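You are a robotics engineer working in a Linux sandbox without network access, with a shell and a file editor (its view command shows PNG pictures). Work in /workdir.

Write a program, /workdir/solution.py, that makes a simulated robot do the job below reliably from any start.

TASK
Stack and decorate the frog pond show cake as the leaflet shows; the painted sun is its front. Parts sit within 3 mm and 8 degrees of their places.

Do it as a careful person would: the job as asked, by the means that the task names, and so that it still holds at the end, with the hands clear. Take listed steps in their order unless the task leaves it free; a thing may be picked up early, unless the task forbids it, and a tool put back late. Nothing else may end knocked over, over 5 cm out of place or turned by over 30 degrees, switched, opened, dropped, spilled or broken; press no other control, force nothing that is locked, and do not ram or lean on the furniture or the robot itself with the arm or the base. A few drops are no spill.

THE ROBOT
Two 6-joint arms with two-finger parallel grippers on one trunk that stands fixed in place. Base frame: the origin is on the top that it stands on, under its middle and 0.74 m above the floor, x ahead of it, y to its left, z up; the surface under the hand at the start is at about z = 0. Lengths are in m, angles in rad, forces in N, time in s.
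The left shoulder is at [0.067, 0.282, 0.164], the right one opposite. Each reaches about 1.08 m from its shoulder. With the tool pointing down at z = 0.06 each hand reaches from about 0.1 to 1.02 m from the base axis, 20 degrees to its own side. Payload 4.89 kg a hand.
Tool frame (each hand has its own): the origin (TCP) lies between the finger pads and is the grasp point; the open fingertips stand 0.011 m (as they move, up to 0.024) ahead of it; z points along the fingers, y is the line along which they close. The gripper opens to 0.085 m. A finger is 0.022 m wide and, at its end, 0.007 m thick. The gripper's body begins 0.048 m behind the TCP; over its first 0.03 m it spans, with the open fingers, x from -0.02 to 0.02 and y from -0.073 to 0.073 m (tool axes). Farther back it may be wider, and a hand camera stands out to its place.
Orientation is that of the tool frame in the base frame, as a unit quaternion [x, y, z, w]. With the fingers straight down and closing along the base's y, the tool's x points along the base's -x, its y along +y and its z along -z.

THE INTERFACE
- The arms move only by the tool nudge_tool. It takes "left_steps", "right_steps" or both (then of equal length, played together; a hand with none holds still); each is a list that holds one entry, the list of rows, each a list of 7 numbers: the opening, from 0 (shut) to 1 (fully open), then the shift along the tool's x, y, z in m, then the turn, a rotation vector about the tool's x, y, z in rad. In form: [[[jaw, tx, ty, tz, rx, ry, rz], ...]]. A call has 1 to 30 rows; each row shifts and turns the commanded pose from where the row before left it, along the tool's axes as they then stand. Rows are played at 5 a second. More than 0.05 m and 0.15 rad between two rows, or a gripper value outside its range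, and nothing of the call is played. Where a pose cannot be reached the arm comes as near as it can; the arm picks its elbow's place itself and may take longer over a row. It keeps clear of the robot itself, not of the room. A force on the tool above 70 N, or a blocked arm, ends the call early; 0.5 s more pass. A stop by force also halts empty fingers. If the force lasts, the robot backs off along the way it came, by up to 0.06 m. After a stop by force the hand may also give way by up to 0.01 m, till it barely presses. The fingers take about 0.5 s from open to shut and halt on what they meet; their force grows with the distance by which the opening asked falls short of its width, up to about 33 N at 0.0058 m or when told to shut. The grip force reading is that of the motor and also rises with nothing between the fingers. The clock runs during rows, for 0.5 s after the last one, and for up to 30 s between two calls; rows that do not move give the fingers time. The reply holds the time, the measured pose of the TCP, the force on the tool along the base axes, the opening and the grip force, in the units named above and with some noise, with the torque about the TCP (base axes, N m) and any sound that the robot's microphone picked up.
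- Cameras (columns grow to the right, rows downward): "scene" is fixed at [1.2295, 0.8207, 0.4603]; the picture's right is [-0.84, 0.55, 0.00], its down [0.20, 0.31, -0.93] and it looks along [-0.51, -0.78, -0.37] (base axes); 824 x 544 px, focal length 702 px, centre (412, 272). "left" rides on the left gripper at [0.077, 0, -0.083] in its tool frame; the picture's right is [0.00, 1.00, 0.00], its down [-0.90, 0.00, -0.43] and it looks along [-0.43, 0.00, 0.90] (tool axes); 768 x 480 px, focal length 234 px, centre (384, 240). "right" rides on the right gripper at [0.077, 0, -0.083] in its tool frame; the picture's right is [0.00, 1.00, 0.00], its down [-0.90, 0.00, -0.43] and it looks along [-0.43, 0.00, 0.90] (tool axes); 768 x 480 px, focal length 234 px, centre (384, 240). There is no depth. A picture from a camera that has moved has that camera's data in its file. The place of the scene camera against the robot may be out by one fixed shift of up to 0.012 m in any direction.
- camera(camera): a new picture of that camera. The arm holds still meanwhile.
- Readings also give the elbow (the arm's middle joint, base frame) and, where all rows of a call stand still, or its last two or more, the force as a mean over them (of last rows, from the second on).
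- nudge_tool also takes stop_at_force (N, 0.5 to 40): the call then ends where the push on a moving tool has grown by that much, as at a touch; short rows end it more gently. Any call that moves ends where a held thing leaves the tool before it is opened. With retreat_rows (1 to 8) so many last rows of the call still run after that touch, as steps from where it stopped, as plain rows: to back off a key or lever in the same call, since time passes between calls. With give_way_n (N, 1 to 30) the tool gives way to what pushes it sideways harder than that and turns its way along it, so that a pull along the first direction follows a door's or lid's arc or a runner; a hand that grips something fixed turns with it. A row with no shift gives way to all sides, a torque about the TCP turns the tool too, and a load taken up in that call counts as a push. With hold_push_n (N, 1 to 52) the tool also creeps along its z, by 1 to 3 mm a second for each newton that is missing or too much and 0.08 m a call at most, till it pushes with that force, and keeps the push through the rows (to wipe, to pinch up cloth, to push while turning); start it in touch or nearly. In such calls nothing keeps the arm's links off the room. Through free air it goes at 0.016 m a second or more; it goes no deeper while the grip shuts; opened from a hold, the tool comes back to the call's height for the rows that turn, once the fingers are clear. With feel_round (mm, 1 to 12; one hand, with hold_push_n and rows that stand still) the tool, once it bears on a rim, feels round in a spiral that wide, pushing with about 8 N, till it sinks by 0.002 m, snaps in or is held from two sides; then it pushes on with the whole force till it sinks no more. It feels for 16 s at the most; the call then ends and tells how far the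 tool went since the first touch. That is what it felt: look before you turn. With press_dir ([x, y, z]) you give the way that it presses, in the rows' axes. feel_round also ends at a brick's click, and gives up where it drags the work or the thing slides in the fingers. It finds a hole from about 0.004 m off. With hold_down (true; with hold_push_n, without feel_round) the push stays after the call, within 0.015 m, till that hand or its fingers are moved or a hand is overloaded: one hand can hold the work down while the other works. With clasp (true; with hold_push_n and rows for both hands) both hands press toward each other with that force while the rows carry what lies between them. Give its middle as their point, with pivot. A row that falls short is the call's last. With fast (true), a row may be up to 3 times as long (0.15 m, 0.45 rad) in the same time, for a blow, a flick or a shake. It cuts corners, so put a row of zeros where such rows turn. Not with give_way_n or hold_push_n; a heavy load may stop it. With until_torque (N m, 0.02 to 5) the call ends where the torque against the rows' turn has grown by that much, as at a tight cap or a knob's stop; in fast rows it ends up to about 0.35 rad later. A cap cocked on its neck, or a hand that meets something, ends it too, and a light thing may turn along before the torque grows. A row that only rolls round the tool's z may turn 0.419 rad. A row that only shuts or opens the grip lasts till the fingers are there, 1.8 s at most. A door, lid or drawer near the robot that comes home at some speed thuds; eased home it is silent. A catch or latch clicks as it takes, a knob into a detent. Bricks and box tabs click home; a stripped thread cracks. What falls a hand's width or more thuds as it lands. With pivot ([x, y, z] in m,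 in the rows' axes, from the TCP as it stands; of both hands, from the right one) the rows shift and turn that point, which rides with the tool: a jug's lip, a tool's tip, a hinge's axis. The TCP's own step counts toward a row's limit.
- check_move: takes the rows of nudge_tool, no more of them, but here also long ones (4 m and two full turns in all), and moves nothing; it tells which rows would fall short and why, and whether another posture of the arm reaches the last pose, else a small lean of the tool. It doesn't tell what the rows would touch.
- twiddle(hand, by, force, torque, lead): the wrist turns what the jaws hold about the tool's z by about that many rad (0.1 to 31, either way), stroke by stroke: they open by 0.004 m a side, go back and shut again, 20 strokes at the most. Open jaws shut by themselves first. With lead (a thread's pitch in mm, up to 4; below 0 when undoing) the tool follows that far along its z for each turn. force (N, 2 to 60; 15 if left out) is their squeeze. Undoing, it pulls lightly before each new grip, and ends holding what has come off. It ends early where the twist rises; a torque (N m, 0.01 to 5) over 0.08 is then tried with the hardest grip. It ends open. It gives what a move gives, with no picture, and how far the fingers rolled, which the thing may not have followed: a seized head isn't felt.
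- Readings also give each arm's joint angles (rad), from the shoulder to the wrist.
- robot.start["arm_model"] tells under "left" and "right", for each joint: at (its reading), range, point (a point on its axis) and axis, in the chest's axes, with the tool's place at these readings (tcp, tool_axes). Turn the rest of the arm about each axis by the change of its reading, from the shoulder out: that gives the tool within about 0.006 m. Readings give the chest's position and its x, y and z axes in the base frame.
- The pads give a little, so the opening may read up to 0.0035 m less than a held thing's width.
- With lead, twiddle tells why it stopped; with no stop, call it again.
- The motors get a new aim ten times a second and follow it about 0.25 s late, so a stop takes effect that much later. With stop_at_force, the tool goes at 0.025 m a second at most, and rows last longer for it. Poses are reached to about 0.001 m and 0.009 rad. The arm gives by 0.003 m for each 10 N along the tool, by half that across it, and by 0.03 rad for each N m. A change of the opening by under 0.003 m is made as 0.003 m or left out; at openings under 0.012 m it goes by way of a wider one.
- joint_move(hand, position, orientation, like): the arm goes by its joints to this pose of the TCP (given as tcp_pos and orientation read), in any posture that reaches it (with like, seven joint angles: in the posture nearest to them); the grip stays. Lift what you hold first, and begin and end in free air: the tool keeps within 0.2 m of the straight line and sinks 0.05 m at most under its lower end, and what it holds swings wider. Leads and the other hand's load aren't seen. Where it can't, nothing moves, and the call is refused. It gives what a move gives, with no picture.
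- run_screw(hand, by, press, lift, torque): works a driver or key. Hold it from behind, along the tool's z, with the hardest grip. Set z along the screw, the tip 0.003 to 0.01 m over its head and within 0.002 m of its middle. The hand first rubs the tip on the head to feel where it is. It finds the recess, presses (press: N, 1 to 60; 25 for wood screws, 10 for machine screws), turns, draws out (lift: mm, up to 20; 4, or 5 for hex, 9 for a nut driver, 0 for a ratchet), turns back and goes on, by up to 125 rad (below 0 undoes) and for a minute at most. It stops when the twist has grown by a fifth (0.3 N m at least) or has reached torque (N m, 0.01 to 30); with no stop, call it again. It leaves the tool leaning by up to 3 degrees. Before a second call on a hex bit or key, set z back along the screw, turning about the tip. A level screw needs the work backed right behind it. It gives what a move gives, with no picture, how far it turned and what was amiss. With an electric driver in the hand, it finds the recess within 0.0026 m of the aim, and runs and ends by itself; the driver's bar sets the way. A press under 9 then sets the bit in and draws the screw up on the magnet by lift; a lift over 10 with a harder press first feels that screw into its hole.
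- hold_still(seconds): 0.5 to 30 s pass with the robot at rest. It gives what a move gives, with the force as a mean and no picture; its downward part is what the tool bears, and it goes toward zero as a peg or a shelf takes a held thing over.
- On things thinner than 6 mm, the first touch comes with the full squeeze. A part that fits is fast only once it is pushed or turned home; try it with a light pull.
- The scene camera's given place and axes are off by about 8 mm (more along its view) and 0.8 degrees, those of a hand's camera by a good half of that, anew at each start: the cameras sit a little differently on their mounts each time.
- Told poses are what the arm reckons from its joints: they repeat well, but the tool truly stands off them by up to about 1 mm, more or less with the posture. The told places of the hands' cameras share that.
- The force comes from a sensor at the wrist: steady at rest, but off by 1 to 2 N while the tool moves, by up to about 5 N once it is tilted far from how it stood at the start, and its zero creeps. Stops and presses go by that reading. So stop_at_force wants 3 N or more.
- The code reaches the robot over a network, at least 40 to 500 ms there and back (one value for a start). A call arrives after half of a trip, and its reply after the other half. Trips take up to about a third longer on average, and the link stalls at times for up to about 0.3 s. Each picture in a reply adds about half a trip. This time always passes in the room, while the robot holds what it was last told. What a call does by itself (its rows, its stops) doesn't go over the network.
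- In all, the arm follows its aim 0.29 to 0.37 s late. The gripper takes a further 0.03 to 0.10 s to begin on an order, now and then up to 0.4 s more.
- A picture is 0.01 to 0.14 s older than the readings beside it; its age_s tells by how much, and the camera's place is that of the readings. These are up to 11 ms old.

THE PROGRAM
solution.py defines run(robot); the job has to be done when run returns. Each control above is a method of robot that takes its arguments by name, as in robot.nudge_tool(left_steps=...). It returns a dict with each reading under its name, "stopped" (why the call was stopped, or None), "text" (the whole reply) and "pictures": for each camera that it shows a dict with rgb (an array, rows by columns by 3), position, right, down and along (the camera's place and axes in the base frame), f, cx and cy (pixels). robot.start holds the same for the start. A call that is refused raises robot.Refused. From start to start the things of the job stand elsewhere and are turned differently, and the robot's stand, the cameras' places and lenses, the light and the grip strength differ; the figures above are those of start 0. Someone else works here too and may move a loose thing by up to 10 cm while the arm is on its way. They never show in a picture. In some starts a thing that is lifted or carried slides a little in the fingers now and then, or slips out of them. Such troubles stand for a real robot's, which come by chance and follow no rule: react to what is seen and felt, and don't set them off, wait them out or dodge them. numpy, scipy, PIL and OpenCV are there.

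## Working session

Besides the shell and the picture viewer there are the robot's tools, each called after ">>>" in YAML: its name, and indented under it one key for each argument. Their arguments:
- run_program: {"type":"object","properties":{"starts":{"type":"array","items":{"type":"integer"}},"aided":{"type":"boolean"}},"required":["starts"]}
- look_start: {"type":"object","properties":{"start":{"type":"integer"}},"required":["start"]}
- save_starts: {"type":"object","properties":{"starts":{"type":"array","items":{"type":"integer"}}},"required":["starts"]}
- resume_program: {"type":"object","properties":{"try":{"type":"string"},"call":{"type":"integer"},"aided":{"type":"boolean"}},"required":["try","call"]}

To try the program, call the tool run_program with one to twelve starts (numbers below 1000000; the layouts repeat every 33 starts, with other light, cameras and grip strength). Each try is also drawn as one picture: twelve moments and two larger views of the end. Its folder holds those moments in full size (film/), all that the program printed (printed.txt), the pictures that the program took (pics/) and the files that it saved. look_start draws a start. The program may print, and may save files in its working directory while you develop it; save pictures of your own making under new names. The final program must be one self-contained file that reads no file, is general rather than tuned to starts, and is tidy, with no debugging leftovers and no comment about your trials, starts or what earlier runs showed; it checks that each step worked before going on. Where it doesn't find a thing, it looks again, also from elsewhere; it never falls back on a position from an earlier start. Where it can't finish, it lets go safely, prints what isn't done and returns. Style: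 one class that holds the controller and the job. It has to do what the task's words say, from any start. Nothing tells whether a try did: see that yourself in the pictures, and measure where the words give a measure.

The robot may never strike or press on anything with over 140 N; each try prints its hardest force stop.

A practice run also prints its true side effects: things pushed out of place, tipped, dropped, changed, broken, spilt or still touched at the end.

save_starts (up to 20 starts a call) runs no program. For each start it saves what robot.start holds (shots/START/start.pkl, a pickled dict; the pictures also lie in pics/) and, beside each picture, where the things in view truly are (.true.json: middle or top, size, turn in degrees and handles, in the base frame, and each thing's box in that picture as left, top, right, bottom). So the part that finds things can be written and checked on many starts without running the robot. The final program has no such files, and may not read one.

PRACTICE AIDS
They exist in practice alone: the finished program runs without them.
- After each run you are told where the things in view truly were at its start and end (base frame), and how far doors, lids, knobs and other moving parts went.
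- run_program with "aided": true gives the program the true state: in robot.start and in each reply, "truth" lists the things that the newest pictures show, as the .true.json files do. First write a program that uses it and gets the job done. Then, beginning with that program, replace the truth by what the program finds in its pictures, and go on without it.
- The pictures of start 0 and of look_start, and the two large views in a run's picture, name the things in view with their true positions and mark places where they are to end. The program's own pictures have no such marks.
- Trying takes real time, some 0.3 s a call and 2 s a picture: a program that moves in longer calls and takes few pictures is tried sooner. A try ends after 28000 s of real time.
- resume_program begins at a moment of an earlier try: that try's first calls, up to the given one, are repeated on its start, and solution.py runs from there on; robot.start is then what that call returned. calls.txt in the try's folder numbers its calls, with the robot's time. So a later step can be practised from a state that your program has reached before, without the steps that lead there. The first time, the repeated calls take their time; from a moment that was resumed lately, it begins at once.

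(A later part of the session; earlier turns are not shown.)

```bash
cd /workdir/dev; cat src/80_job.py
```

```text
    # ------------------------------------------------------------ planning a grip

    def pick_cost(self, hand, handle, tool, solids):
        """The cost of closing the hand on a handle in a pose, and the opening to come with."""
        for price, gap in enumerate(PICK_GAPS if tool[2, 2] < -0.28 else ()):
            cost = self.crowding(hand, [tool, backed(tool, 0.02), backed(tool, HOVER)],
                                 self.hand_balls(handle.width + gap), solids)
            if cost < np.inf:
                cost += 0.3 * self.crowding(hand, [tool, shifted(tool, Z * LIFT)], self.hand_balls(handle.width), solids)
                across = max(0, HANDS[hand] * (self.cake.frame[1, 3] - tool[1, 3]) - 0.08)
                cost += 0.05 * np.linalg.norm(turn_of(self.tool(hand)[:3, :3].T @ tool[:3, :3]))
                return cost + 3 * price + 15 * across + 4 * abs(tool[2, 1]), handle.width + gap
        return np.inf, OPEN

    def place_cost(self, hand, site, seat, in_hand, solids, spare=0.0):
        """The cost of putting a held part into a seat, and how far short of home it is let go."""
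        home, balls = seat @ inverse(in_hand), self.hand_balls(site.handle.width + RELEASE_GAP)
        above = shifted(home, Z * (site.depth + HOVER + 6 * spare))
        if home[2, 2] < -0.28 and joints_for(hand, above) is not None:
            pegged = bool(site.depth and site.kind.bore)
            for short in (standoff(site.kind, in_hand), site.depth / 2) if pegged else (0,):
                tool = shifted(home, Z * short)
                cost = self.crowding(hand, [tool, backed(tool, 0.02), backed(tool, HOVER), above],
                                     balls, solids, spare - 0.5 * MM)
                if cost < np.inf:
                    return site.price + cost + 100 * short, short
        return np.inf, 0

    def plan(self, hand, part, sites, limit=np.inf):
        """The cheapest grip that takes a part to one of some sites at less than a limit, or None."""
        part_kind, handle, solids, seats = part.kind, sites[0].handle, packed(self.bodies(part)), seats_of(sites)
        fingers, hull = self.hand_balls(handle.width + PICK_GAPS[1]), packed(hull_of(part_kind, np.eye(4)))
        best, least_place = None, 0.0
        for effort, *grip in part_kind.grips:
            if effort + least_place >= limit:
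                break
            straight, places = grip_on(handle, *grip), {}
            if (sites[0].depth and standoff(part_kind, straight) > part_kind.peg / 2
                    or clearances(balls_at(inverse(straight), fingers), hull, 0.01).min() < MM):
                continue
            for spin in grip_spins(part):
                tool = part.frame @ inverse(spun(straight, spin))
                in_hand = straight if part_kind.round and part_kind.bore else spun(straight, spin)
                cost, opening = self.pick_cost(hand, handle, tool, solids)
                for site, seat in seats if effort + cost + least_place < limit else ():
                    key = ((seat @ inverse(in_hand)).round(3) + 0.0).tobytes()
                    if key not in places:
                        places[key] = self.place_cost(hand, site, seat, in_hand, solids, 1.2 * MM)[0]
                    if effort + cost + places[key] < limit:
                        limit = effort + cost + places[key]
                        best = Record(cost=limit, tool=tool, opening=opening, in_hand=in_hand,
                                      hand=hand, part=part, sites=sites)
                if places and in_hand is straight and min(places.values()) == np.inf:
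                    break
            if best and places:
                least_place = max(least_place, min(*places.values(), best.cost) - 0.8)
        return best

    def board_sites(self, part_kind):
        """The free holes in the boards that fit a kind of part."""
        sites = [site_for(part_kind, board, hole, board.holes)
                 for board in self.boards for hole in board.holes if hole[3] == part_kind.bore]
        bodies = [body for part in self.loose() for body in hull_of(part.kind, part.frame)]
        return [site for site in sites
                if all(distance_to(body, carry(site.base.frame @ site.seat, Z * (site.depth + 0.008))) > 0.025
                       for body in bodies)]

    def roomy_spots(self, part):
        """Some points over the table with much room round them, near a part."""
        points = self.cake.frame[:3, 3] * (1, 0, 0) + [
            (x, y, 0.02) for x in np.arange(-0.15, 0.19, 0.03) for y in np.arange(-0.48, 0.49, 0.03)]
        edge = (self.table.half - np.abs(carry(inverse(self.table.frame), points)[:, :2])).min(1)
        room = np.min([edge - 0.05] + [distance_to(body, points) for body in self.bodies(part)
                                       if body.frame[2, 3] > -0.04], axis=0)
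        for _ in range(5):
            best = np.argmax(np.minimum(room, 0.09) - 0.03 * np.linalg.norm(points - part.frame[:3, 3], axis=1))
            if room[best] > part.kind.radius + 0.01:
                yield points[best]
            room[np.linalg.norm(points - points[best], axis=1) < 0.1] = -1

    def retake_cost(self, part_kind, seat, solids):
        """The cost of taking a part from a seat with the hand leaning toward its head."""
        lean = max(angle_between(Z, seat[:3, 2]) - np.pi / 4, 0)
        grips = [spun(grip_on(part_kind.handle, way * lean, 0, 1), spin) for way in (-1, 1) for spin in (0, np.pi)]
        return min(self.pick_cost(hand, part_kind.handle, shifted(seat, Z * 0.02) @ inverse(grip), solids)[0]
                   for hand in HANDS for grip in grips)

    def table_sites(self, part, tilt, handle):
        """Places on the table where a part may be laid at a tilt, and from where it is easily taken again."""
        part_kind, solids = part.kind, packed(self.bodies(part))
        seats = [pose(spot, turn(Z * yaw) @ turn(Y * np.radians(tilt))) @ pose(-part_kind.middle)
                 for spot in self.roomy_spots(part) for yaw in SPINS[::2]]
        seats = [shifted(seat, Z * (LAY_HEIGHT - carry(seat, part_kind.balls[:, :3])[:, 2].min())) for seat in seats]
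        costs = [self.retake_cost(part_kind, seat, solids) for seat in seats]
        return [Record(kind=part_kind, base=Record(frame=np.eye(4)), seat=seats[index], marks=(), depth=0,
                       handle=handle, price=costs[index], spins=(0, np.pi) if part_kind.round else SPINS)
                for index in np.argsort(costs) if costs[index] < 4]

    def targets(self, part, sites):
        """Where a part may be taken, each with a price: to its sites, or to a rest where it can be gripped anew."""
        part_kind = part.kind
        yield 0, lambda: sites
        yield 22 if upright(part.frame) else 2.5, lambda: self.board_sites(part_kind)
        if not part_kind.bore:
            yield 30, lambda: self.table_sites(part, 0, part_kind.handle)
        elif part.frame[2, 2] > -0.9:
            yield 30 if upright(part.frame) else 10, lambda: self.table_sites(part, part_kind.lying[0], part_kind.handle)
            if not upright(part.frame):
                yield 18, lambda: self.table_sites(part, part_kind.lying[0], PEG_HANDLE)
        else:
            yield 3, lambda: self.table_sites(part, 70, PEG_HANDLE)
            yield 14, lambda: self.table_sites(part, 180, PEG_HANDLE)

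    def choose(self, sites):
        """The plan for the next part; those that have fallen over come first, while there is room on the cake."""
        parts = sorted((part for part in self.loose() if part.kind is sites[0].kind), key=lambda part: part.frame[1, 3])
        for standing in (False, True):
            best = None
            options = [(*target, part) for part in parts if upright(part.frame) == standing
                       for target in self.targets(part, sites)]
            for price, find_sites, part in sorted(options, key=lambda option: option[0]):
                if best and best.cost < max(price + 1, GOOD_PLAN):
                    break
                targets = find_sites()
                for hand in self.hands_for(part.frame[:3, 3]):
                    if targets and not (best and best.cost < price + GOOD_PLAN):
                        extra = price + 2 * part.failures[hand]
                        plan = self.plan(hand, part, targets, best.cost - extra if best else np.inf)
                        if plan:
                            best, plan.cost = plan, plan.cost + extra
            if best:
                return best
        raise Setback(f"no {sites[0].kind.name} can be found and gripped")

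    # ------------------------------------------------------------ picking

    def pick(self, hand, part, sites):
        """Look closely at a part, take it and lift it."""
        name, views = part.kind.name, []
        goal = self.vantage(hand, carry(part.frame, part.kind.middle), yaws=(0.9, -0.9, 0), distance=0.17)
        self.opening[hand] = sites[0].handle.width + PICK_GAPS[0]
        for _ in range(5):
            if goal is not None:
                self.travel(hand, goal)
                views = views[-2:] + [self.watch(hand)]
                if not self.known(part) or not self.refit(part, views):
                    self.forget(part)
                    raise Setback(f"the {name} is not where it was")
                if len(self.missing()) > self.unseen:
                    raise Setback("a part has been moved")
            plan = self.plan(hand, part, sites)
            if plan is None:
                raise Setback(f"there is no grip on the {name}")
            goal, self.opening[hand] = backed(plan.tool, HOVER), plan.opening
            if len(views) > 1 and len(line(self.tool(hand), goal, 0.012, 0.3)) <= 1:
                break
        self.travel(hand, goal)
        self.move(hand, line(goal, plan.tool, 0.012), stop_at_force=10)
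        self.settle(hand, plan.tool, 0.5 * MM)
        self.picked_at = self.tool(hand)
        part.in_hand = part.as_picked = shifted(plan.in_hand, (inverse(self.picked_at) @ plan.tool)[:3, 3] * (1, 0, 1))
        self.held[hand] = part
        self.set_opening(hand, 0)
        self.shift(hand, Z * LIFT, still=0)
        if not self.holds(hand):
            raise Setback(f"the {name} was missed")

    def holds(self, hand):
        return self.gap(hand) > 0.0015

    def check_grip(self, hand, view):
        """Fit the held part's place in the hand to a view; returns how far its tip has moved aside."""
        part, tool = self.held[hand], self.tool(hand)
        part_kind, before = part.kind, tool @ part.in_hand
        windows = self.windows(part, [view], before)
        if likeness(windows, part_kind, before)[1] < 0.2:
            return 0.0
        across, pivot = tool[:3, 1], carry(before, Z * part_kind.handle.height)
        ahead, yaw = unit(np.cross(across, Z)), [(Z, 0.2)] * (not part_kind.round)
        sliding = freedom([(across, 0.0008), (Z, 0.005)], [(ahead, 0.01)] + yaw)
        turning = freedom([(ahead, 0.004), (across, 0.002), (Z, 0.006)], [(across, 0.2), (ahead, 0.03)] + yaw)

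        def fitted(start, ways, handicap):
            frame = fit_part(windows, part_kind, start, ways, pivot=pivot)
            return likeness(windows, part_kind, frame)[0] - handicap, frame

        fits = [fitted(shifted(tool @ part.as_picked, -Z * slide), sliding, 3 * slide) for slide in (0, 0.008)]
        if np.abs(part.in_hand - part.as_picked).max() > 0.03:
            fits.append(fitted(before, sliding, 0.04))
        fits.append(fitted(max(fits, key=lambda fit: fit[0])[1], turning, 0.06))
        if max(fit[0] for fit in fits) < part_kind.sure:
            fits += [fitted(pose(pivot, turn(across * angle)) @ pose(-pivot) @ before, turning, 0.1)
                     for angle in (-0.9, -0.6, -0.3, 0.3, 0.6, 0.9)]
        part.score, frame = max(fits, key=lambda fit: fit[0])
        if part.score < 0.8 * part_kind.likeness:
            raise Setback(f"the {part_kind.name} does not show in the hand")
        part.in_hand = inverse(tool) @ frame
        return np.linalg.norm((frame - before)[:2, 3])

    # ------------------------------------------------------------ placing

    def best_seat(self, hand, sites):
        """The site and the frame on its base that suit the present grip best."""
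        part, solids, here = self.held[hand], packed(self.bodies()), self.tool(hand)

        def cost(option):
            tool = option[1] @ inverse(part.in_hand)
            return (self.place_cost(hand, *option, part.in_hand, solids)[0] + 2 * np.linalg.norm((tool - here)[:2, 3])
                    + 0.2 * np.linalg.norm(turn_of(here[:3, :3].T @ tool[:3, :3])))

        for site, seat in sorted(seats_of(sites), key=cost)[:8]:
            if cost((site, seat)) < np.inf and self.way_to(hand, hover_pose(site, seat, part.in_hand)):
                return site, inverse(site.base.frame) @ seat
        raise Setback(f"the {part.kind.name} can not be placed with this grip")

    def aim(self, site, view):
        """Correct the frame of a site's base by the holes that a view shows; False if it shows none."""
        frame, found = fit_holes([view], site.base.frame, site.marks, leeway=(0.004, 0.004, 0.0002, 0.003))
        if found and site.base is self.cake:
            self.move_cake(frame)
        elif found:
            site.base.frame = frame
        return bool(found) or not site.marks

    def aim_from_aside(self, hand, site):
        """Aim with the camera over the site, where the held part does not hide it."""
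        for yaws in ((0, 0.5, -0.5), (1.4, -1.4)):
            views = self.look_at(hand, carry(site.base.frame, site.seat[:3, 3] + Z * site.depth), yaws=yaws, distance=0.25)
            self.check_supports(hand, views)
            if any(self.aim(site, view) for view in views):
                return
        raise Setback(f"the place for the {site.kind.name} does not show")

    def put(self, hand, sites):
        """Take the held part to one of some sites, seat it and let go."""
        part, aimed = self.held[hand], False
        if part.kind is MIDDLE_TIER and sites[0].marks:
            self.aim_from_aside(hand, sites[0])
            aimed = True
        for _ in range(6):
            site, seat = self.best_seat(hand, sites)
            self.travel(hand, hover_pose(site, site.base.frame @ seat, part.in_hand))
            view = self.look(hand)
            if not self.holds(hand):
                raise Setback(f"the {part.kind.name} has slipped out")
            if self.cake_strayed(view):
                self.find_cake_again(hand, view)
                continue
            slid = self.check_grip(hand, view) if site.depth else 0
            if not (aimed or self.aim(site, view)):
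                self.aim_from_aside(hand, site)
                aimed = True
            elif slid < 0.003:
                break
        else:
            raise Setback(f"the {part.kind.name} can not be lined up")
        seat = site.base.frame @ seat
        if not site.depth:
            return self.set_down(hand, shifted(seat, -Z * LAY_HEIGHT) @ inverse(part.in_hand))
        cost, short = self.place_cost(hand, site, seat, part.in_hand, packed(self.bodies()), -0.5 * MM)
        if cost == np.inf:
            raise Setback(f"the {part.kind.name} can not be placed with this grip")
        self.insert(hand, seat @ inverse(part.in_hand), site.depth, short)
        part.frame = seat
        self.release(hand)
        self.confirm(hand, part, site)

    def lower(self, hand, height, free):
        """Lower the tool gently to a height, giving way to a hole's mouth; True if it bears on something."""
        for _ in range(4):
            here = self.tool(hand)
            stopped = self.play(hand, line(here, shifted(here, Z * (height - here[2, 3])), 0.002), still=3, stop_at_force=6)
            if not self.holds(hand):
                raise Setback("the part has slipped out")
            push = self.force(hand) - free
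            aside = np.linalg.norm(push[:2])
            if stopped or push[2] < 1.8 or aside < max(0.45 * push[2], 1) or self.tool(hand)[2, 3] < height + 0.0005:
                break
            self.shift(hand, push * (1, 1, 0) * 0.6 * MM / aside)
        return bool(stopped) or push[2] >= 1.8

    def insert(self, hand, home, depth, short):
        """Lower the held part home, or to `short` of it, feeling round for the hole if it does not go in."""
        floor, mouth = home[2, 3], home[2, 3] + depth
        for peck, shift in enumerate(PECKS):
            self.settle(hand, shifted(home, shift + Z * (depth + 0.004)))
            if peck == 0:
                self.move(hand, [], still=3)
                free = self.force(hand)
            if not self.lower(hand, mouth - 0.003, free):
                bears = self.lower(hand, floor + short if short > MM else floor - 0.0015, free)
                if not bears and short <= MM and not self.lower(hand, floor - 0.004, free):
                    raise Setback("nothing bears the part")
                if self.tool(hand)[2, 3] < floor + 0.6 * depth:
                    return self.check_entry(hand) if peck else None
            if peck == 0 and self.tool(hand)[2, 3] > mouth + 0.0025:
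                raise Setback("the part bears too early")
            self.shift(hand, Z * (mouth + 0.006 - self.tool(hand)[2, 3]), still=0)
        raise Setback("the hole was not found")

    def check_entry(self, hand):
        """Make sure that the held part went in rather than gave way in the fingers."""
        if self.check_grip(hand, self.look(hand)) > 0.004:
            raise Setback("the part has turned in the hand")

    def set_down(self, hand, goal):
        """Lower the held part till the hand is at a goal or bears on something, and let go."""
        self.settle(hand, shifted(goal, Z * 0.012), MM)
        self.play(hand, line(self.tool(hand), goal, 0.002), stop_at_force=4)
        self.held[hand].frame = self.tool(hand) @ self.held[hand].in_hand
        self.release(hand)

    def release(self, hand):
        self.set_opening(hand, min(self.gap(hand) + RELEASE_GAP, OPEN))
        self.held[hand] = None
        self.shift(hand, -HOVER * self.tool(hand)[:3, 2], 0.015)

    def confirm(self, hand, part, site):
        """Look at a part that has been let go; it is forgotten if it does not show in its site."""
        part_kind, seat = part.kind, part.frame
        floor = seat[2, 3] + site.depth * bool(part_kind.bore)
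        ways = freedom([(X, 0.0004), (Y, 0.0004), (Z, 0.004)], [(Z, 0.2)] * (not part_kind.round))
        views = [self.watch(hand)]
        for yaws in ((0.9, -0.9, 0), (-1.4, 1.4), None):
            windows = self.windows(part, views)
            if windows:
                part.frame = fit_part(windows, part_kind, seat, ways, floor)
                part.score, judged = likeness(windows, part_kind, part.frame, floor)
                if part_kind.round and likeness(windows, part_kind, seat, floor)[0] > part.score - 0.08:
                    part.frame = seat
                if self.known(part) and judged > 0.3 and part.score > part_kind.likeness and (
                        yaws is None or site.base is not self.cake or sits_in(part, site)):
                    return
            if yaws:
                views += self.look_at(hand, carry(seat, part_kind.middle), yaws=yaws)
        self.forget(part)

    # ------------------------------------------------------------ setbacks

    def recover(self):
        """Draw the hands out of whatever they were at, and note a part that has been lost."""
        for hand in HANDS:
            part, tool = self.held[hand], self.tool(hand)
            if part is None and tool[2, 3] > 0.3:
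                continue
            away = shifted(tool, Z * LIFT) if part else backed(tool, HOVER)
            cramped = clearances(balls_at(tool, self.present_balls(hand)), packed(self.bodies()), 0.02).min() < 0.015
            self.play(hand, line(tool, away, 0.012) if cramped else [], still=4)
            if part and not self.holds(hand):
                self.held[hand], part.frame = None, tool @ part.in_hand
                self.forget(part)

    def deliver(self, hand, sites):
        """Put the held part into a site; failing that, into a board or back where it was."""
        part = self.held[hand]
        for targets in (sites, sites, sites, self.board_sites(part.kind)):
            if self.held[hand] and targets:
                try:
                    self.put(hand, targets)
                except Setback as setback:
                    print(f"setback: {setback}")
                    self.recover()
        self.put_back(hand)

    def put_back(self, hand):
        part = self.held[hand]
        if part:
            self.travel(hand, shifted(self.picked_at, Z * LIFT))
            self.set_down(hand, self.picked_at)
            self.forget(part)

    # ------------------------------------------------------------ the job

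    def vacant(self, sites):
        """Those sites that still lack their part; parts that sit in theirs are noted as placed."""
        for site in sites:
            for part in self.loose():
                if part.kind is site.kind and sits_in(part, site):
                    part.placed = site.filled = True
        return [site for site in sites if not site.filled]

    def fill(self, sites):
        """Put a part of the right kind into each of some sites."""
        for _ in range(8 + 3 * len(sites)):
            try:
                for hand in HANDS:
                    self.put_back(hand)
                if len(self.missing()) > self.unseen or not any(part.kind is sites[0].kind for part in self.loose()):
                    self.search_again()
                if self.vacant(sites):
                    plan = self.choose(self.vacant(sites))
                    plan.part.failures[plan.hand] += 1
                    self.pick(plan.hand, plan.part, plan.sites)
                    plan.part.failures[plan.hand] -= 1
                    self.deliver(plan.hand, plan.sites)
            except Setback as setback:
                print(f"setback: {setback}")
                self.recover()
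            if not self.vacant(sites):
                return
        raise Setback(f"the {sites[0].kind.name} can not be placed")

    def steps(self):
        """The leaflet's steps, each as its sites and the holes by which the cake is known meanwhile."""
        def sites(part_kind, mouths, marks, spins=SPINS):
            return [site_for(part_kind, self.cake, mouth, marks, spins) for mouth in mouths]

        far_first = sorted(CANDLE_HOLES, key=lambda hole: -carry(self.cake.frame, hole[:3]) @ level(0.4))
        return [(sites(PILLAR, PILLAR_HOLES, CAKE_HOLES), CAKE_HOLES),
                (sites(PAD, PAD_HOLES, CAKE_HOLES), CAKE_HOLES + PILLAR_TOPS),
                (sites(LILY, LILY_HOLES, CAKE_HOLES), CAKE_HOLES + PILLAR_TOPS),
                (sites(BULRUSH, BULRUSH_HOLES, CAKE_HOLES), CAKE_HOLES + PILLAR_TOPS),
                (sites(MIDDLE_TIER, [(0, 0, PILLAR_TOPS[0][2])], PILLAR_TOPS, SPINS[::6]), PILLAR_TOPS),
                (sites(SMALL_TIER, [DOWEL_TOP], CANDLE_HOLES), CANDLE_HOLES),
                (sites(FROG, [FROG_HOLE], [FROG_HOLE], [0]), CANDLE_HOLES + [FROG_HOLE]),
                *((sites(CANDLE, [hole], CANDLE_HOLES), CANDLE_HOLES) for hole in far_first)]

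    def finish(self):
        """Empty both hands and take them out of the way."""
        for hand in HANDS:
            for action in (self.put_back, lambda hand: self.follow(hand, self.parking(hand))):
                try:
                    action(hand)
                except Setback as setback:
                    print(f"setback: {setback}")

    def build(self):
        """Do the whole job, and say what is left undone."""
        try:
            self.survey()
            for sites, self.marks in self.steps():
                self.fill(sites)
        except Setback as setback:
            print(f"giving up: {setback}")
        self.finish()
        for part_kind, count in STOCK:
            placed = sum(part.placed and part.kind is part_kind for part in self.parts)
            if placed < count:
                print(f"not done: {count - placed} x {part_kind.name}")


def run(robot):
    CakeBuilder(robot).build()
```

```bash
cd /workdir/dev; cat src/60_motion.py src/75_watch.py
```

```text
# ---------------------------------------------------------------- the controller

GOOD_PLAN = 3.5


class Setback(Exception):
    """A step did not work out."""


class CakeBuilder:
    """Drives both arms through the leaflet's steps."""

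    def __init__(self, robot):
        self.robot = robot
        self.reading = robot.start
        self.opening = {hand: OPEN for hand in HANDS}
        self.mount = {hand: np.eye(4) for hand in HANDS}
        self.offset = {hand: np.zeros(3) for hand in HANDS}
        self.held = {hand: None for hand in HANDS}
        self.cake = self.table = self.leaflet = None
        self.boards, self.parts = [], []
        self.marks = CAKE_HOLES
        self.last_seen = self.picked_at = None
        self.unseen = 0

    # ------------------------------------------------------------ readings

    def tool(self, hand):
        return pose(self.reading[hand + "_tcp_pos"] + self.offset[hand],
                    Rotation.from_quat(self.reading[hand + "_orientation"]).as_matrix())

    def gap(self, hand):
        return self.reading[hand + "_finger_gap"]

    def force(self, hand):
        return np.array(self.reading.get(hand + "_mean force", self.reading[hand + "_force"]))

    def look(self, hand):
        """A new view from a hand's camera, with the gripper masked out."""
        view = view_of(self.robot.camera(camera=hand)["pictures"][hand])
        view.told = shifted(view.told, self.offset[hand])
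        view.frame = view.told @ self.mount[hand]
        for block in gripper_blocks(self.gap(hand))[:9]:
            paint(view.free, project(view, carry(self.tool(hand), block_points(block, False))), 0)
        view.free = cv2.erode(view.free, np.ones((5, 5)))
        return view

    # ------------------------------------------------------------ the model of the table

    def barriers(self):
        """The wall at the table's right end, and the leaflet with its stand."""
        if self.leaflet is None:
            return []
        foot, width, height = self.leaflet.frame, LEAFLET_SIZE[0] / 2 + self.leaflet.doubt, LEAFLET_SIZE[1] / 2
        sheet = foot @ pose(rotation=turn(-Y * LEAFLET_LEAN)) @ pose((0, 0, height))
        return [solid(self.table.frame @ pose((-self.table.half[0] - 0.1, 0, 0.5)), (0.1, 1.2, 1.0), ALL_COLOURS),
                solid(sheet, (0.004, width, height), ALL_COLOURS),
                solid(foot @ pose((-0.098, 0, 0)), (0.098, width, 0.004), ALL_COLOURS),
                solid(foot @ pose((-0.135, 0, 0.075)), (0.045, 0.135, 0.075), ALL_COLOURS)]

    def supports(self):
        """The table, the cake and the boards, each with the colours it may be mistaken for."""
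        if self.leaflet is None:
            return []

        def slab(frame, half, top, thickness, colours=(), at=(0, 0)):
            return solid(frame @ pose((*at, top - thickness / 2)), (*half, thickness / 2), colours)

        cake = self.cake.frame
        bodies = [slab(self.table.frame, self.table.half - 0.014, 0, 0.1),
                  slab(cake, [DRUM_RADIUS], 0.01 - CAKE_TOP, 0.01, ("white", "teal")),
                  slab(cake, [CAKE_RADIUS + 0.002], -0.0004, CAKE_TOP, ALL_COLOURS),
                  slab(cake, [CAKE_RADIUS - 0.008], -0.0002, 0.02, ("teal",))]
        bodies += [slab(cake, [radius], 0, 0.02, ("green", "yellow", "teal"), (x, y)) for x, y, _, radius in BANK]
        for board in self.boards:
            bodies += [slab(board.frame, board.half, -0.0002, board.frame[2, 3], ("brown", "yellow")),
                       slab(board.frame, np.subtract(board.half, 0.004), 0, 0.02, ("yellow",))]
        return bodies

    def bodies(self, *without):
        """All solids but those of the parts named and of the parts in hand."""
        left_out = [id(part) for part in (*without, *self.held.values())]
        return self.barriers() + self.supports() + [
            body for part in self.parts if id(part) not in left_out for body in hull_of(part.kind, part.frame)]

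    def ground(self, point):
        """The height of the table, board, drum, cake or stacked tier under a point."""
        bodies = self.supports() + [body for part in self.parts if part.placed and not part.kind.bore
                                    for body in hull_of(part.kind, part.frame)]
        start = point + Z * 0.02
        return max(0.0, start[2] - min(entry(body, start, -Z[None], 0)[0] for body in bodies))

    def ground_of(self, part):
        return self.ground(carry(part.frame, Z * part.kind.seen_at))

    def hand_balls(self, opening, part_kind=None, in_hand=None):
        balls = gripper_balls(round(opening / MM))
        return np.vstack([balls, balls_at(in_hand, part_kind.balls)]) if part_kind else balls

    def present_balls(self, hand):
        """The gripper as it is, with what it holds, in the tool's frame."""
        part = self.held[hand]
        return self.hand_balls(self.gap(hand), *((part.kind, part.in_hand) if part else ()))

    def crowding(self, hand, tools, balls, solids, least=0.7 * MM):
        """A cost for how near the hand and arm come to solids in some poses; infinite if too near."""
        cost = 0.0
        for tool in tools:
            joints = joints_for(hand, tool)
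            if joints is None:
                return np.inf
            near_hand = (clearances(balls_at(tool, balls), solids, least + 0.011) - least) / 0.011
            if near_hand.min() < 0:
                return np.inf
            near_arm = (clearances(arm_at(hand, joints)[1], solids, 0.05) - 0.005) / 0.045
            if near_arm.min() < 0:
                return np.inf
            cost = max(cost, strain(hand, joints) + sum(((1 - near) ** 2).sum() + 22 * max(0.14 - near.min(), 0)
                                                        for near in (near_hand, near_arm)))
        return cost

    # ------------------------------------------------------------ moving

    def play(self, hand, poses, still=2, **options):
        """Move the tool through poses, then stand for some rows; returns why it stopped, if it did."""
        poses = list(poses)
        while True:
            here, rows = self.tool(hand), []
            while poses and len(rows) < 30 - still:
                steps = line(here, poses[0]) or [here]
                change, here = inverse(here) @ steps[0], steps[0]
                rows.append([*change[:3, 3], *turn_of(change[:3, :3])])
                if len(steps) == 1:
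                    poses.pop(0)
            rows += [[0] * 6] * (0 if poses else still)
            jaw = min(self.opening[hand] / OPEN, 1)
            try:
                self.reading = self.robot.nudge_tool(
                    **{hand + "_steps": [[[float(value) for value in (jaw, *row)] for row in rows]]}, **options)
            except self.robot.Refused as refusal:
                raise Setback(f"a move was refused: {refusal}") from refusal
            if self.reading["stopped"] or not poses:
                return self.reading["stopped"]

    def move(self, hand, poses, **options):
        """Like play, where nothing is to be touched."""
        stopped = self.play(hand, poses, **options)
        if stopped:
            raise Setback(f"the {hand} hand was stopped: {stopped}")

    def shift(self, hand, way, step=0.012, **options):
        self.move(hand, line(self.tool(hand), shifted(self.tool(hand), way), step), **options)

    def settle(self, hand, goal, tolerance=0.25 * MM):
        """Go straight to a pose near by, and take out what is left of the error."""
        for _ in range(3):
            error = inverse(self.tool(hand)) @ goal
            if np.linalg.norm(error[:3, 3]) < tolerance and np.linalg.norm(turn_of(error[:3, :3])) < 25 * tolerance:
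                break
            self.move(hand, line(self.tool(hand), goal, 0.015))

    def set_opening(self, hand, opening):
        self.opening[hand] = opening
        self.move(hand, [], still=4)

    def room_for(self, hand):
        """A function from an arm's posture to its tool's pose and the room round its hand and round its arm."""
        other = OTHER[hand]
        solids = packed(self.bodies() + arm_solids(other, joints_for(other, self.tool(other), slack=True)))
        balls = self.present_balls(hand)

        def room(joints):
            tool, arm = arm_at(hand, joints)
            return tool, np.array([clearances(balls_at(tool, balls), solids, 0.03).min(),
                                   clearances(arm, solids, 0.03).min()])

        return room

    def route(self, hand, origin, goal):
        """The lowest clear way between two poses, as a list of poses; None if there is none."""
        start, end, room = joints_for(hand, origin, slack=True), joints_for(hand, goal), self.room_for(hand)
        if start is None or end is None:
            return None
        ends = [room(start), room(end)]
        short = np.linalg.norm((ends[0][0] - ends[1][0])[:2, 3]) < 0.1
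        for wanted in (0.028, ARM_CLEARANCE):
            for height in (0.0, 0.1, 0.16, 0.21, 0.26, 0.32, 0.38, 0.45)[2 * (not short):]:
                way = []
                for joints in joint_path([start, raised(hand, start, height), raised(hand, end, height), end]):
                    tool, free = room(joints)
                    needed = np.min([np.full(2, wanted)] + [
                        had + 0.15 * np.linalg.norm((tool - at)[:3, 3]) for at, had in ends], axis=0)
                    if (free < needed - MM).any() or not within_limits(joints, slack=True):
                        break
                    way.append(tool)
                else:
                    return thinned(ends[0][0], way[:-1] + [goal])
        return None

    def exits(self, hand, tool):
        """A pose, and some in more open air that a clear straight way joins to it."""
        yield tool
        room, back = self.room_for(hand), -tool[:3, 2]
        needed = np.minimum(room(joints_for(hand, tool, slack=True))[1] - MM, (0.004, ARM_CLEARANCE))
        for distance in (0.1, 0.18):
            for way in (Z, back, back + Z, *(2 * Z + side for side in (X, -X, Y, -Y))):
                end = shifted(tool, unit(way) * distance)
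                postures = (joints_for(hand, step) for step in line(tool, end, 0.008))
                if all(joints is not None and (room(joints)[1] >= needed).all() for joints in postures):
                    yield end
                    break

    def way_to(self, hand, goal):
        """Poses that lead clear to a goal, by stops in the open where there is no direct route; or None."""
        here = self.tool(hand)
        if joints_for(hand, goal) is None or joints_for(hand, here, slack=True) is None:
            return None
        for stops in ([out, *stop, into] for stop in ([], [self.parking(hand)])
                      for out in self.exits(hand, here) for into in self.exits(hand, goal)):
            legs = [self.route(hand, *leg) for leg in zip(stops, stops[1:])]
            if all(legs):
                return line(here, stops[0], 0.02) + sum(legs, []) + line(stops[-1], goal, 0.02)
        return None

    def follow(self, hand, goal):
        way = self.way_to(hand, goal)
        if way is None:
            raise Setback(f"the {hand} hand has no clear way")
        self.move(hand, way)
        if np.linalg.norm((self.tool(hand) - goal)[:3, 3]) > 0.01:
            raise Setback(f"the {hand} hand fell short")

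    def travel(self, hand, goal):
        """Go to a pose by a clear way, with the other arm out of it."""
        other = OTHER[hand]
        if np.linalg.norm((self.tool(other) - self.parking(other))[:3, 3]) > 0.03:
            self.follow(other, self.parking(other))
        self.follow(hand, goal)

    @staticmethod
    def parking(hand):
        return pose((0.4, 0.42, 0.42) if hand == "left" else (0.37, -0.28, 0.42), pointing_down(0))

    def vantage(self, hand, point, yaws=(0, 0.5, -0.5), tilt=np.zeros(3), distance=0.2):
        """A clear pose from which a hand's camera sees a point, or None."""
        balls, solids = self.present_balls(hand), packed(self.bodies())
        bearing = np.arctan2(point[1] - HANDS[hand] * 0.28, point[0])
        ray = SIGHT_PAST_LOAD if self.held[hand] else BEST_SIGHT
        for extra in (0, 0.04, 0.08, 0.14):
            for forward in (0, 0.25, 0.5):
                for yaw in yaws:
                    rotation = turn(tilt - forward * level(bearing + np.pi / 2)) @ pointing_down(bearing + yaw)
                    tool = pose(point - rotation @ (CAMERA_IN_TOOL + (distance + extra) * ray), rotation)
                    if tool[2, 3] > 0.125 and self.crowding(hand, [tool], balls, solids, 0.02) < 1.2:
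                        return tool
        return None

    def look_at(self, hand, point, **options):
        """A list with a view of a point; empty if the hand can not get one."""
        tool = self.vantage(hand, np.asarray(point, float), **options)
        if tool is None:
            return []
        self.travel(hand, tool)
        return [self.look(hand)]

    # ------------------------------------------------------------ keeping track

    def loose(self):
        return [part for part in self.parts if not part.placed and all(part is not held for held in self.held.values())]

    def known(self, part):
        return any(part is other for other in self.parts)

    def forget(self, part):
        point = carry(part.frame, part.kind.middle)
        self.last_seen = np.append(point[:2], self.ground(point))
        self.parts = [other for other in self.parts if other is not part]

    def windows(self, part, views, frame=None):
        middle = carry(part.frame if frame is None else frame, part.kind.middle)
        return windows_on(views, middle, part.kind.radius, part.kind.colours, self.bodies(part))

    def cake_strayed(self, view):
        """Whether a view shows the pond where the cake should not be."""
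        tells = telling(view, view.free.shape, 4, ("teal",), self.bodies())[..., 0] & (view.free[2::4, 2::4] > 0)
        stray = opened(tells & (matte(view.colour[2::4, 2::4], "teal") > 0.5), 3)
        return stray.sum() * (4 * (view.frame[2, 3] - CAKE_TOP) / view.f) ** 2 > 400 * MM ** 2

    def move_cake(self, frame):
        """Note a new frame for the cake and for all that it bears."""
        change = frame @ inverse(self.cake.frame)
        for thing in [self.cake] + [part for part in self.parts if part.placed]:
            thing.frame = change @ thing.frame

    def find_cake_again(self, hand, view):
        """Find the cake in this view or, failing that, from straight above."""
        for attempt in range(4):
            frame, found = cake_in(view, heading(self.cake.frame), self.marks)
            if frame is not None and len(found) < 3:
                frame, found = max([(frame, found), cake_in(view, None, self.marks)], key=lambda fit: len(fit[1]) >= 4)
            if frame is not None and (attempt or len(found) >= 3):
                self.move_cake(pose((*frame[:2, 3], CAKE_TOP), (frame if len(found) >= 3 else self.cake.frame)[:3, :3]))
                if not self.cake_strayed(view) and (len(found) >= 3 or attempt == 3):
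                    return
            self.shift(hand, Z * 0.02, still=0)
            view, = self.look_at(hand, self.cake.frame[:3, 3], distance=0.4 - 0.05 * attempt) or [self.look(hand)]
        raise Setback("the cake is not to be seen")

    def check_supports(self, hand, views):
        """Place the cake and the boards anew where these views show them elsewhere."""
        for view in views:
            for board in self.boards:
                frame = find_board([view], board)
                if frame is not None and len(spot_holes([view], frame, board.holes, 2 * MM)) >= 4:
                    board.frame = frame
            if self.cake_strayed(view):
                self.find_cake_again(hand, view)

    def watch(self, hand):
        """A new view; whatever it shows to have been moved is looked for again."""
        view = self.look(hand)
        if self.cake_strayed(view):
            self.find_cake_again(hand, view)
        for part in self.loose():
            if np.linalg.norm((part.frame - view.frame)[:3, 3]) < 0.3:
                score, judged = likeness(self.windows(part, [view]), part.kind, part.frame, self.ground_of(part))
                if judged > 0.7 and score < 0.15:
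                    self.forget(part)
        return view

    def refit(self, part, views):
        """Fit a known part to close views; False if they do not show it there."""
        part_kind = part.kind

        def fitted(start):
            windows, floor = self.windows(part, views, start), self.ground(carry(start, Z * part_kind.seen_at))
            if not windows:
                return 0, start
            free = fit_part(windows, part_kind, start, any_way(part_kind, start, rise=0.003, tilt=0.15), floor)
            score, judged = likeness(windows, part_kind, free, floor)
            fits = [(score - part_kind.doubt, free)]
            for frame in (free, start):
                off, tilt = min((abs(angle_between(Z, frame[:3, 2]) - tilt), tilt) for tilt in np.radians((0, *part_kind.lying)))
                if (part_kind.round or not tilt) and (len(fits) == 1 or fits[1][0] < fits[0][0]):
                    rest = self.at_rest(part_kind, windows, frame, tilt, floor)
                    fits.append((likeness(windows, part_kind, rest, floor)[0] + (frame is free and off < 0.09), rest))
            frame = max(fits, key=lambda fit: fit[0])[1]
            return max(score, likeness(windows, part_kind, frame, floor)[0]) * min(judged / 0.4, 1), frame

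        score, frame = fitted(part.frame)
        if score < part_kind.sure + 0.1:
            guess = recognise(views, carry(frame, Z * part_kind.seen_at), [part_kind], self.bodies(part), self.ground)
            other = fitted(guess.frame) if guess else (0, None)
            if other[0] > score + 0.03:
                score, frame = other
        if score < part_kind.likeness:
            return False
        part.score, part.frame = score, frame
        return part_kind is not MIDDLE_TIER or self.fit_tier(part, views)

    def at_rest(self, part_kind, windows, frame, tilt, floor):
        """The best fit of a part that rests at a given tilt, on the floor or in a hole in it."""
        point, axis = carry(frame, Z * part_kind.seen_at), frame[:3, 2]
        ray, lies = unit(point - windows[0].frame[:3, 3]), abs(np.cos(tilt)) < 0.9
        rotation = turn(Z * (np.arctan2(axis[1], axis[0]) if lies else heading(frame))) @ turn(Y * tilt)
        holes = [carry(base.frame, hole[:3]) for base in self.boards for hole in base.holes]
        holes += [carry(self.cake.frame, hole[:3]) for hole in CAKE_HOLES + CANDLE_HOLES + [FROG_HOLE, DOWEL_TOP]]
        ways = freedom([(X, 0.02), (Y, 0.02)], [(Z, 0.5)] * int(lies or not part_kind.round))
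        fits = []
        for foot in [floor] + [floor - part_kind.peg] * int(floor > 0.02 and not tilt):
            start = pose(point - part_kind.seen_at * rotation[:, 2], rotation)
            start = shifted(start, ray * (foot - lowest(part_kind, start)) / min(ray[2], -0.4))
            start = shifted(start, Z * (foot - lowest(part_kind, start)))
            fit = fit_part(windows, part_kind, start, ways, floor, (3, 2, 1.2, 1.2, 1.2))
            in_hole = np.linalg.norm(np.array(holes) - (*fit[:2, 3], floor), axis=1).min() < 4 * MM
            fits.append((likeness(windows, part_kind, fit, floor)[0] + 0.25 * (foot < floor and in_hole), fit))
        return max(fits, key=lambda item: item[0])[1]

    def fit_tier(self, part, views):
        """Place the middle tier exactly, and find its turn, by its candle holes."""
        fits = [fit_holes(views, spun(part.frame, yaw), TIER_HOLES, (0.006, 0.002), (0.01, 0.01, 0.0003, 0.3))
                for yaw in np.radians(range(0, 90, 10))]
        frame, found = max(fits, key=lambda fit: len(fit[1]))
        if len(found) >= 3:
            part.frame = frame
        return len(found) >= 3
```

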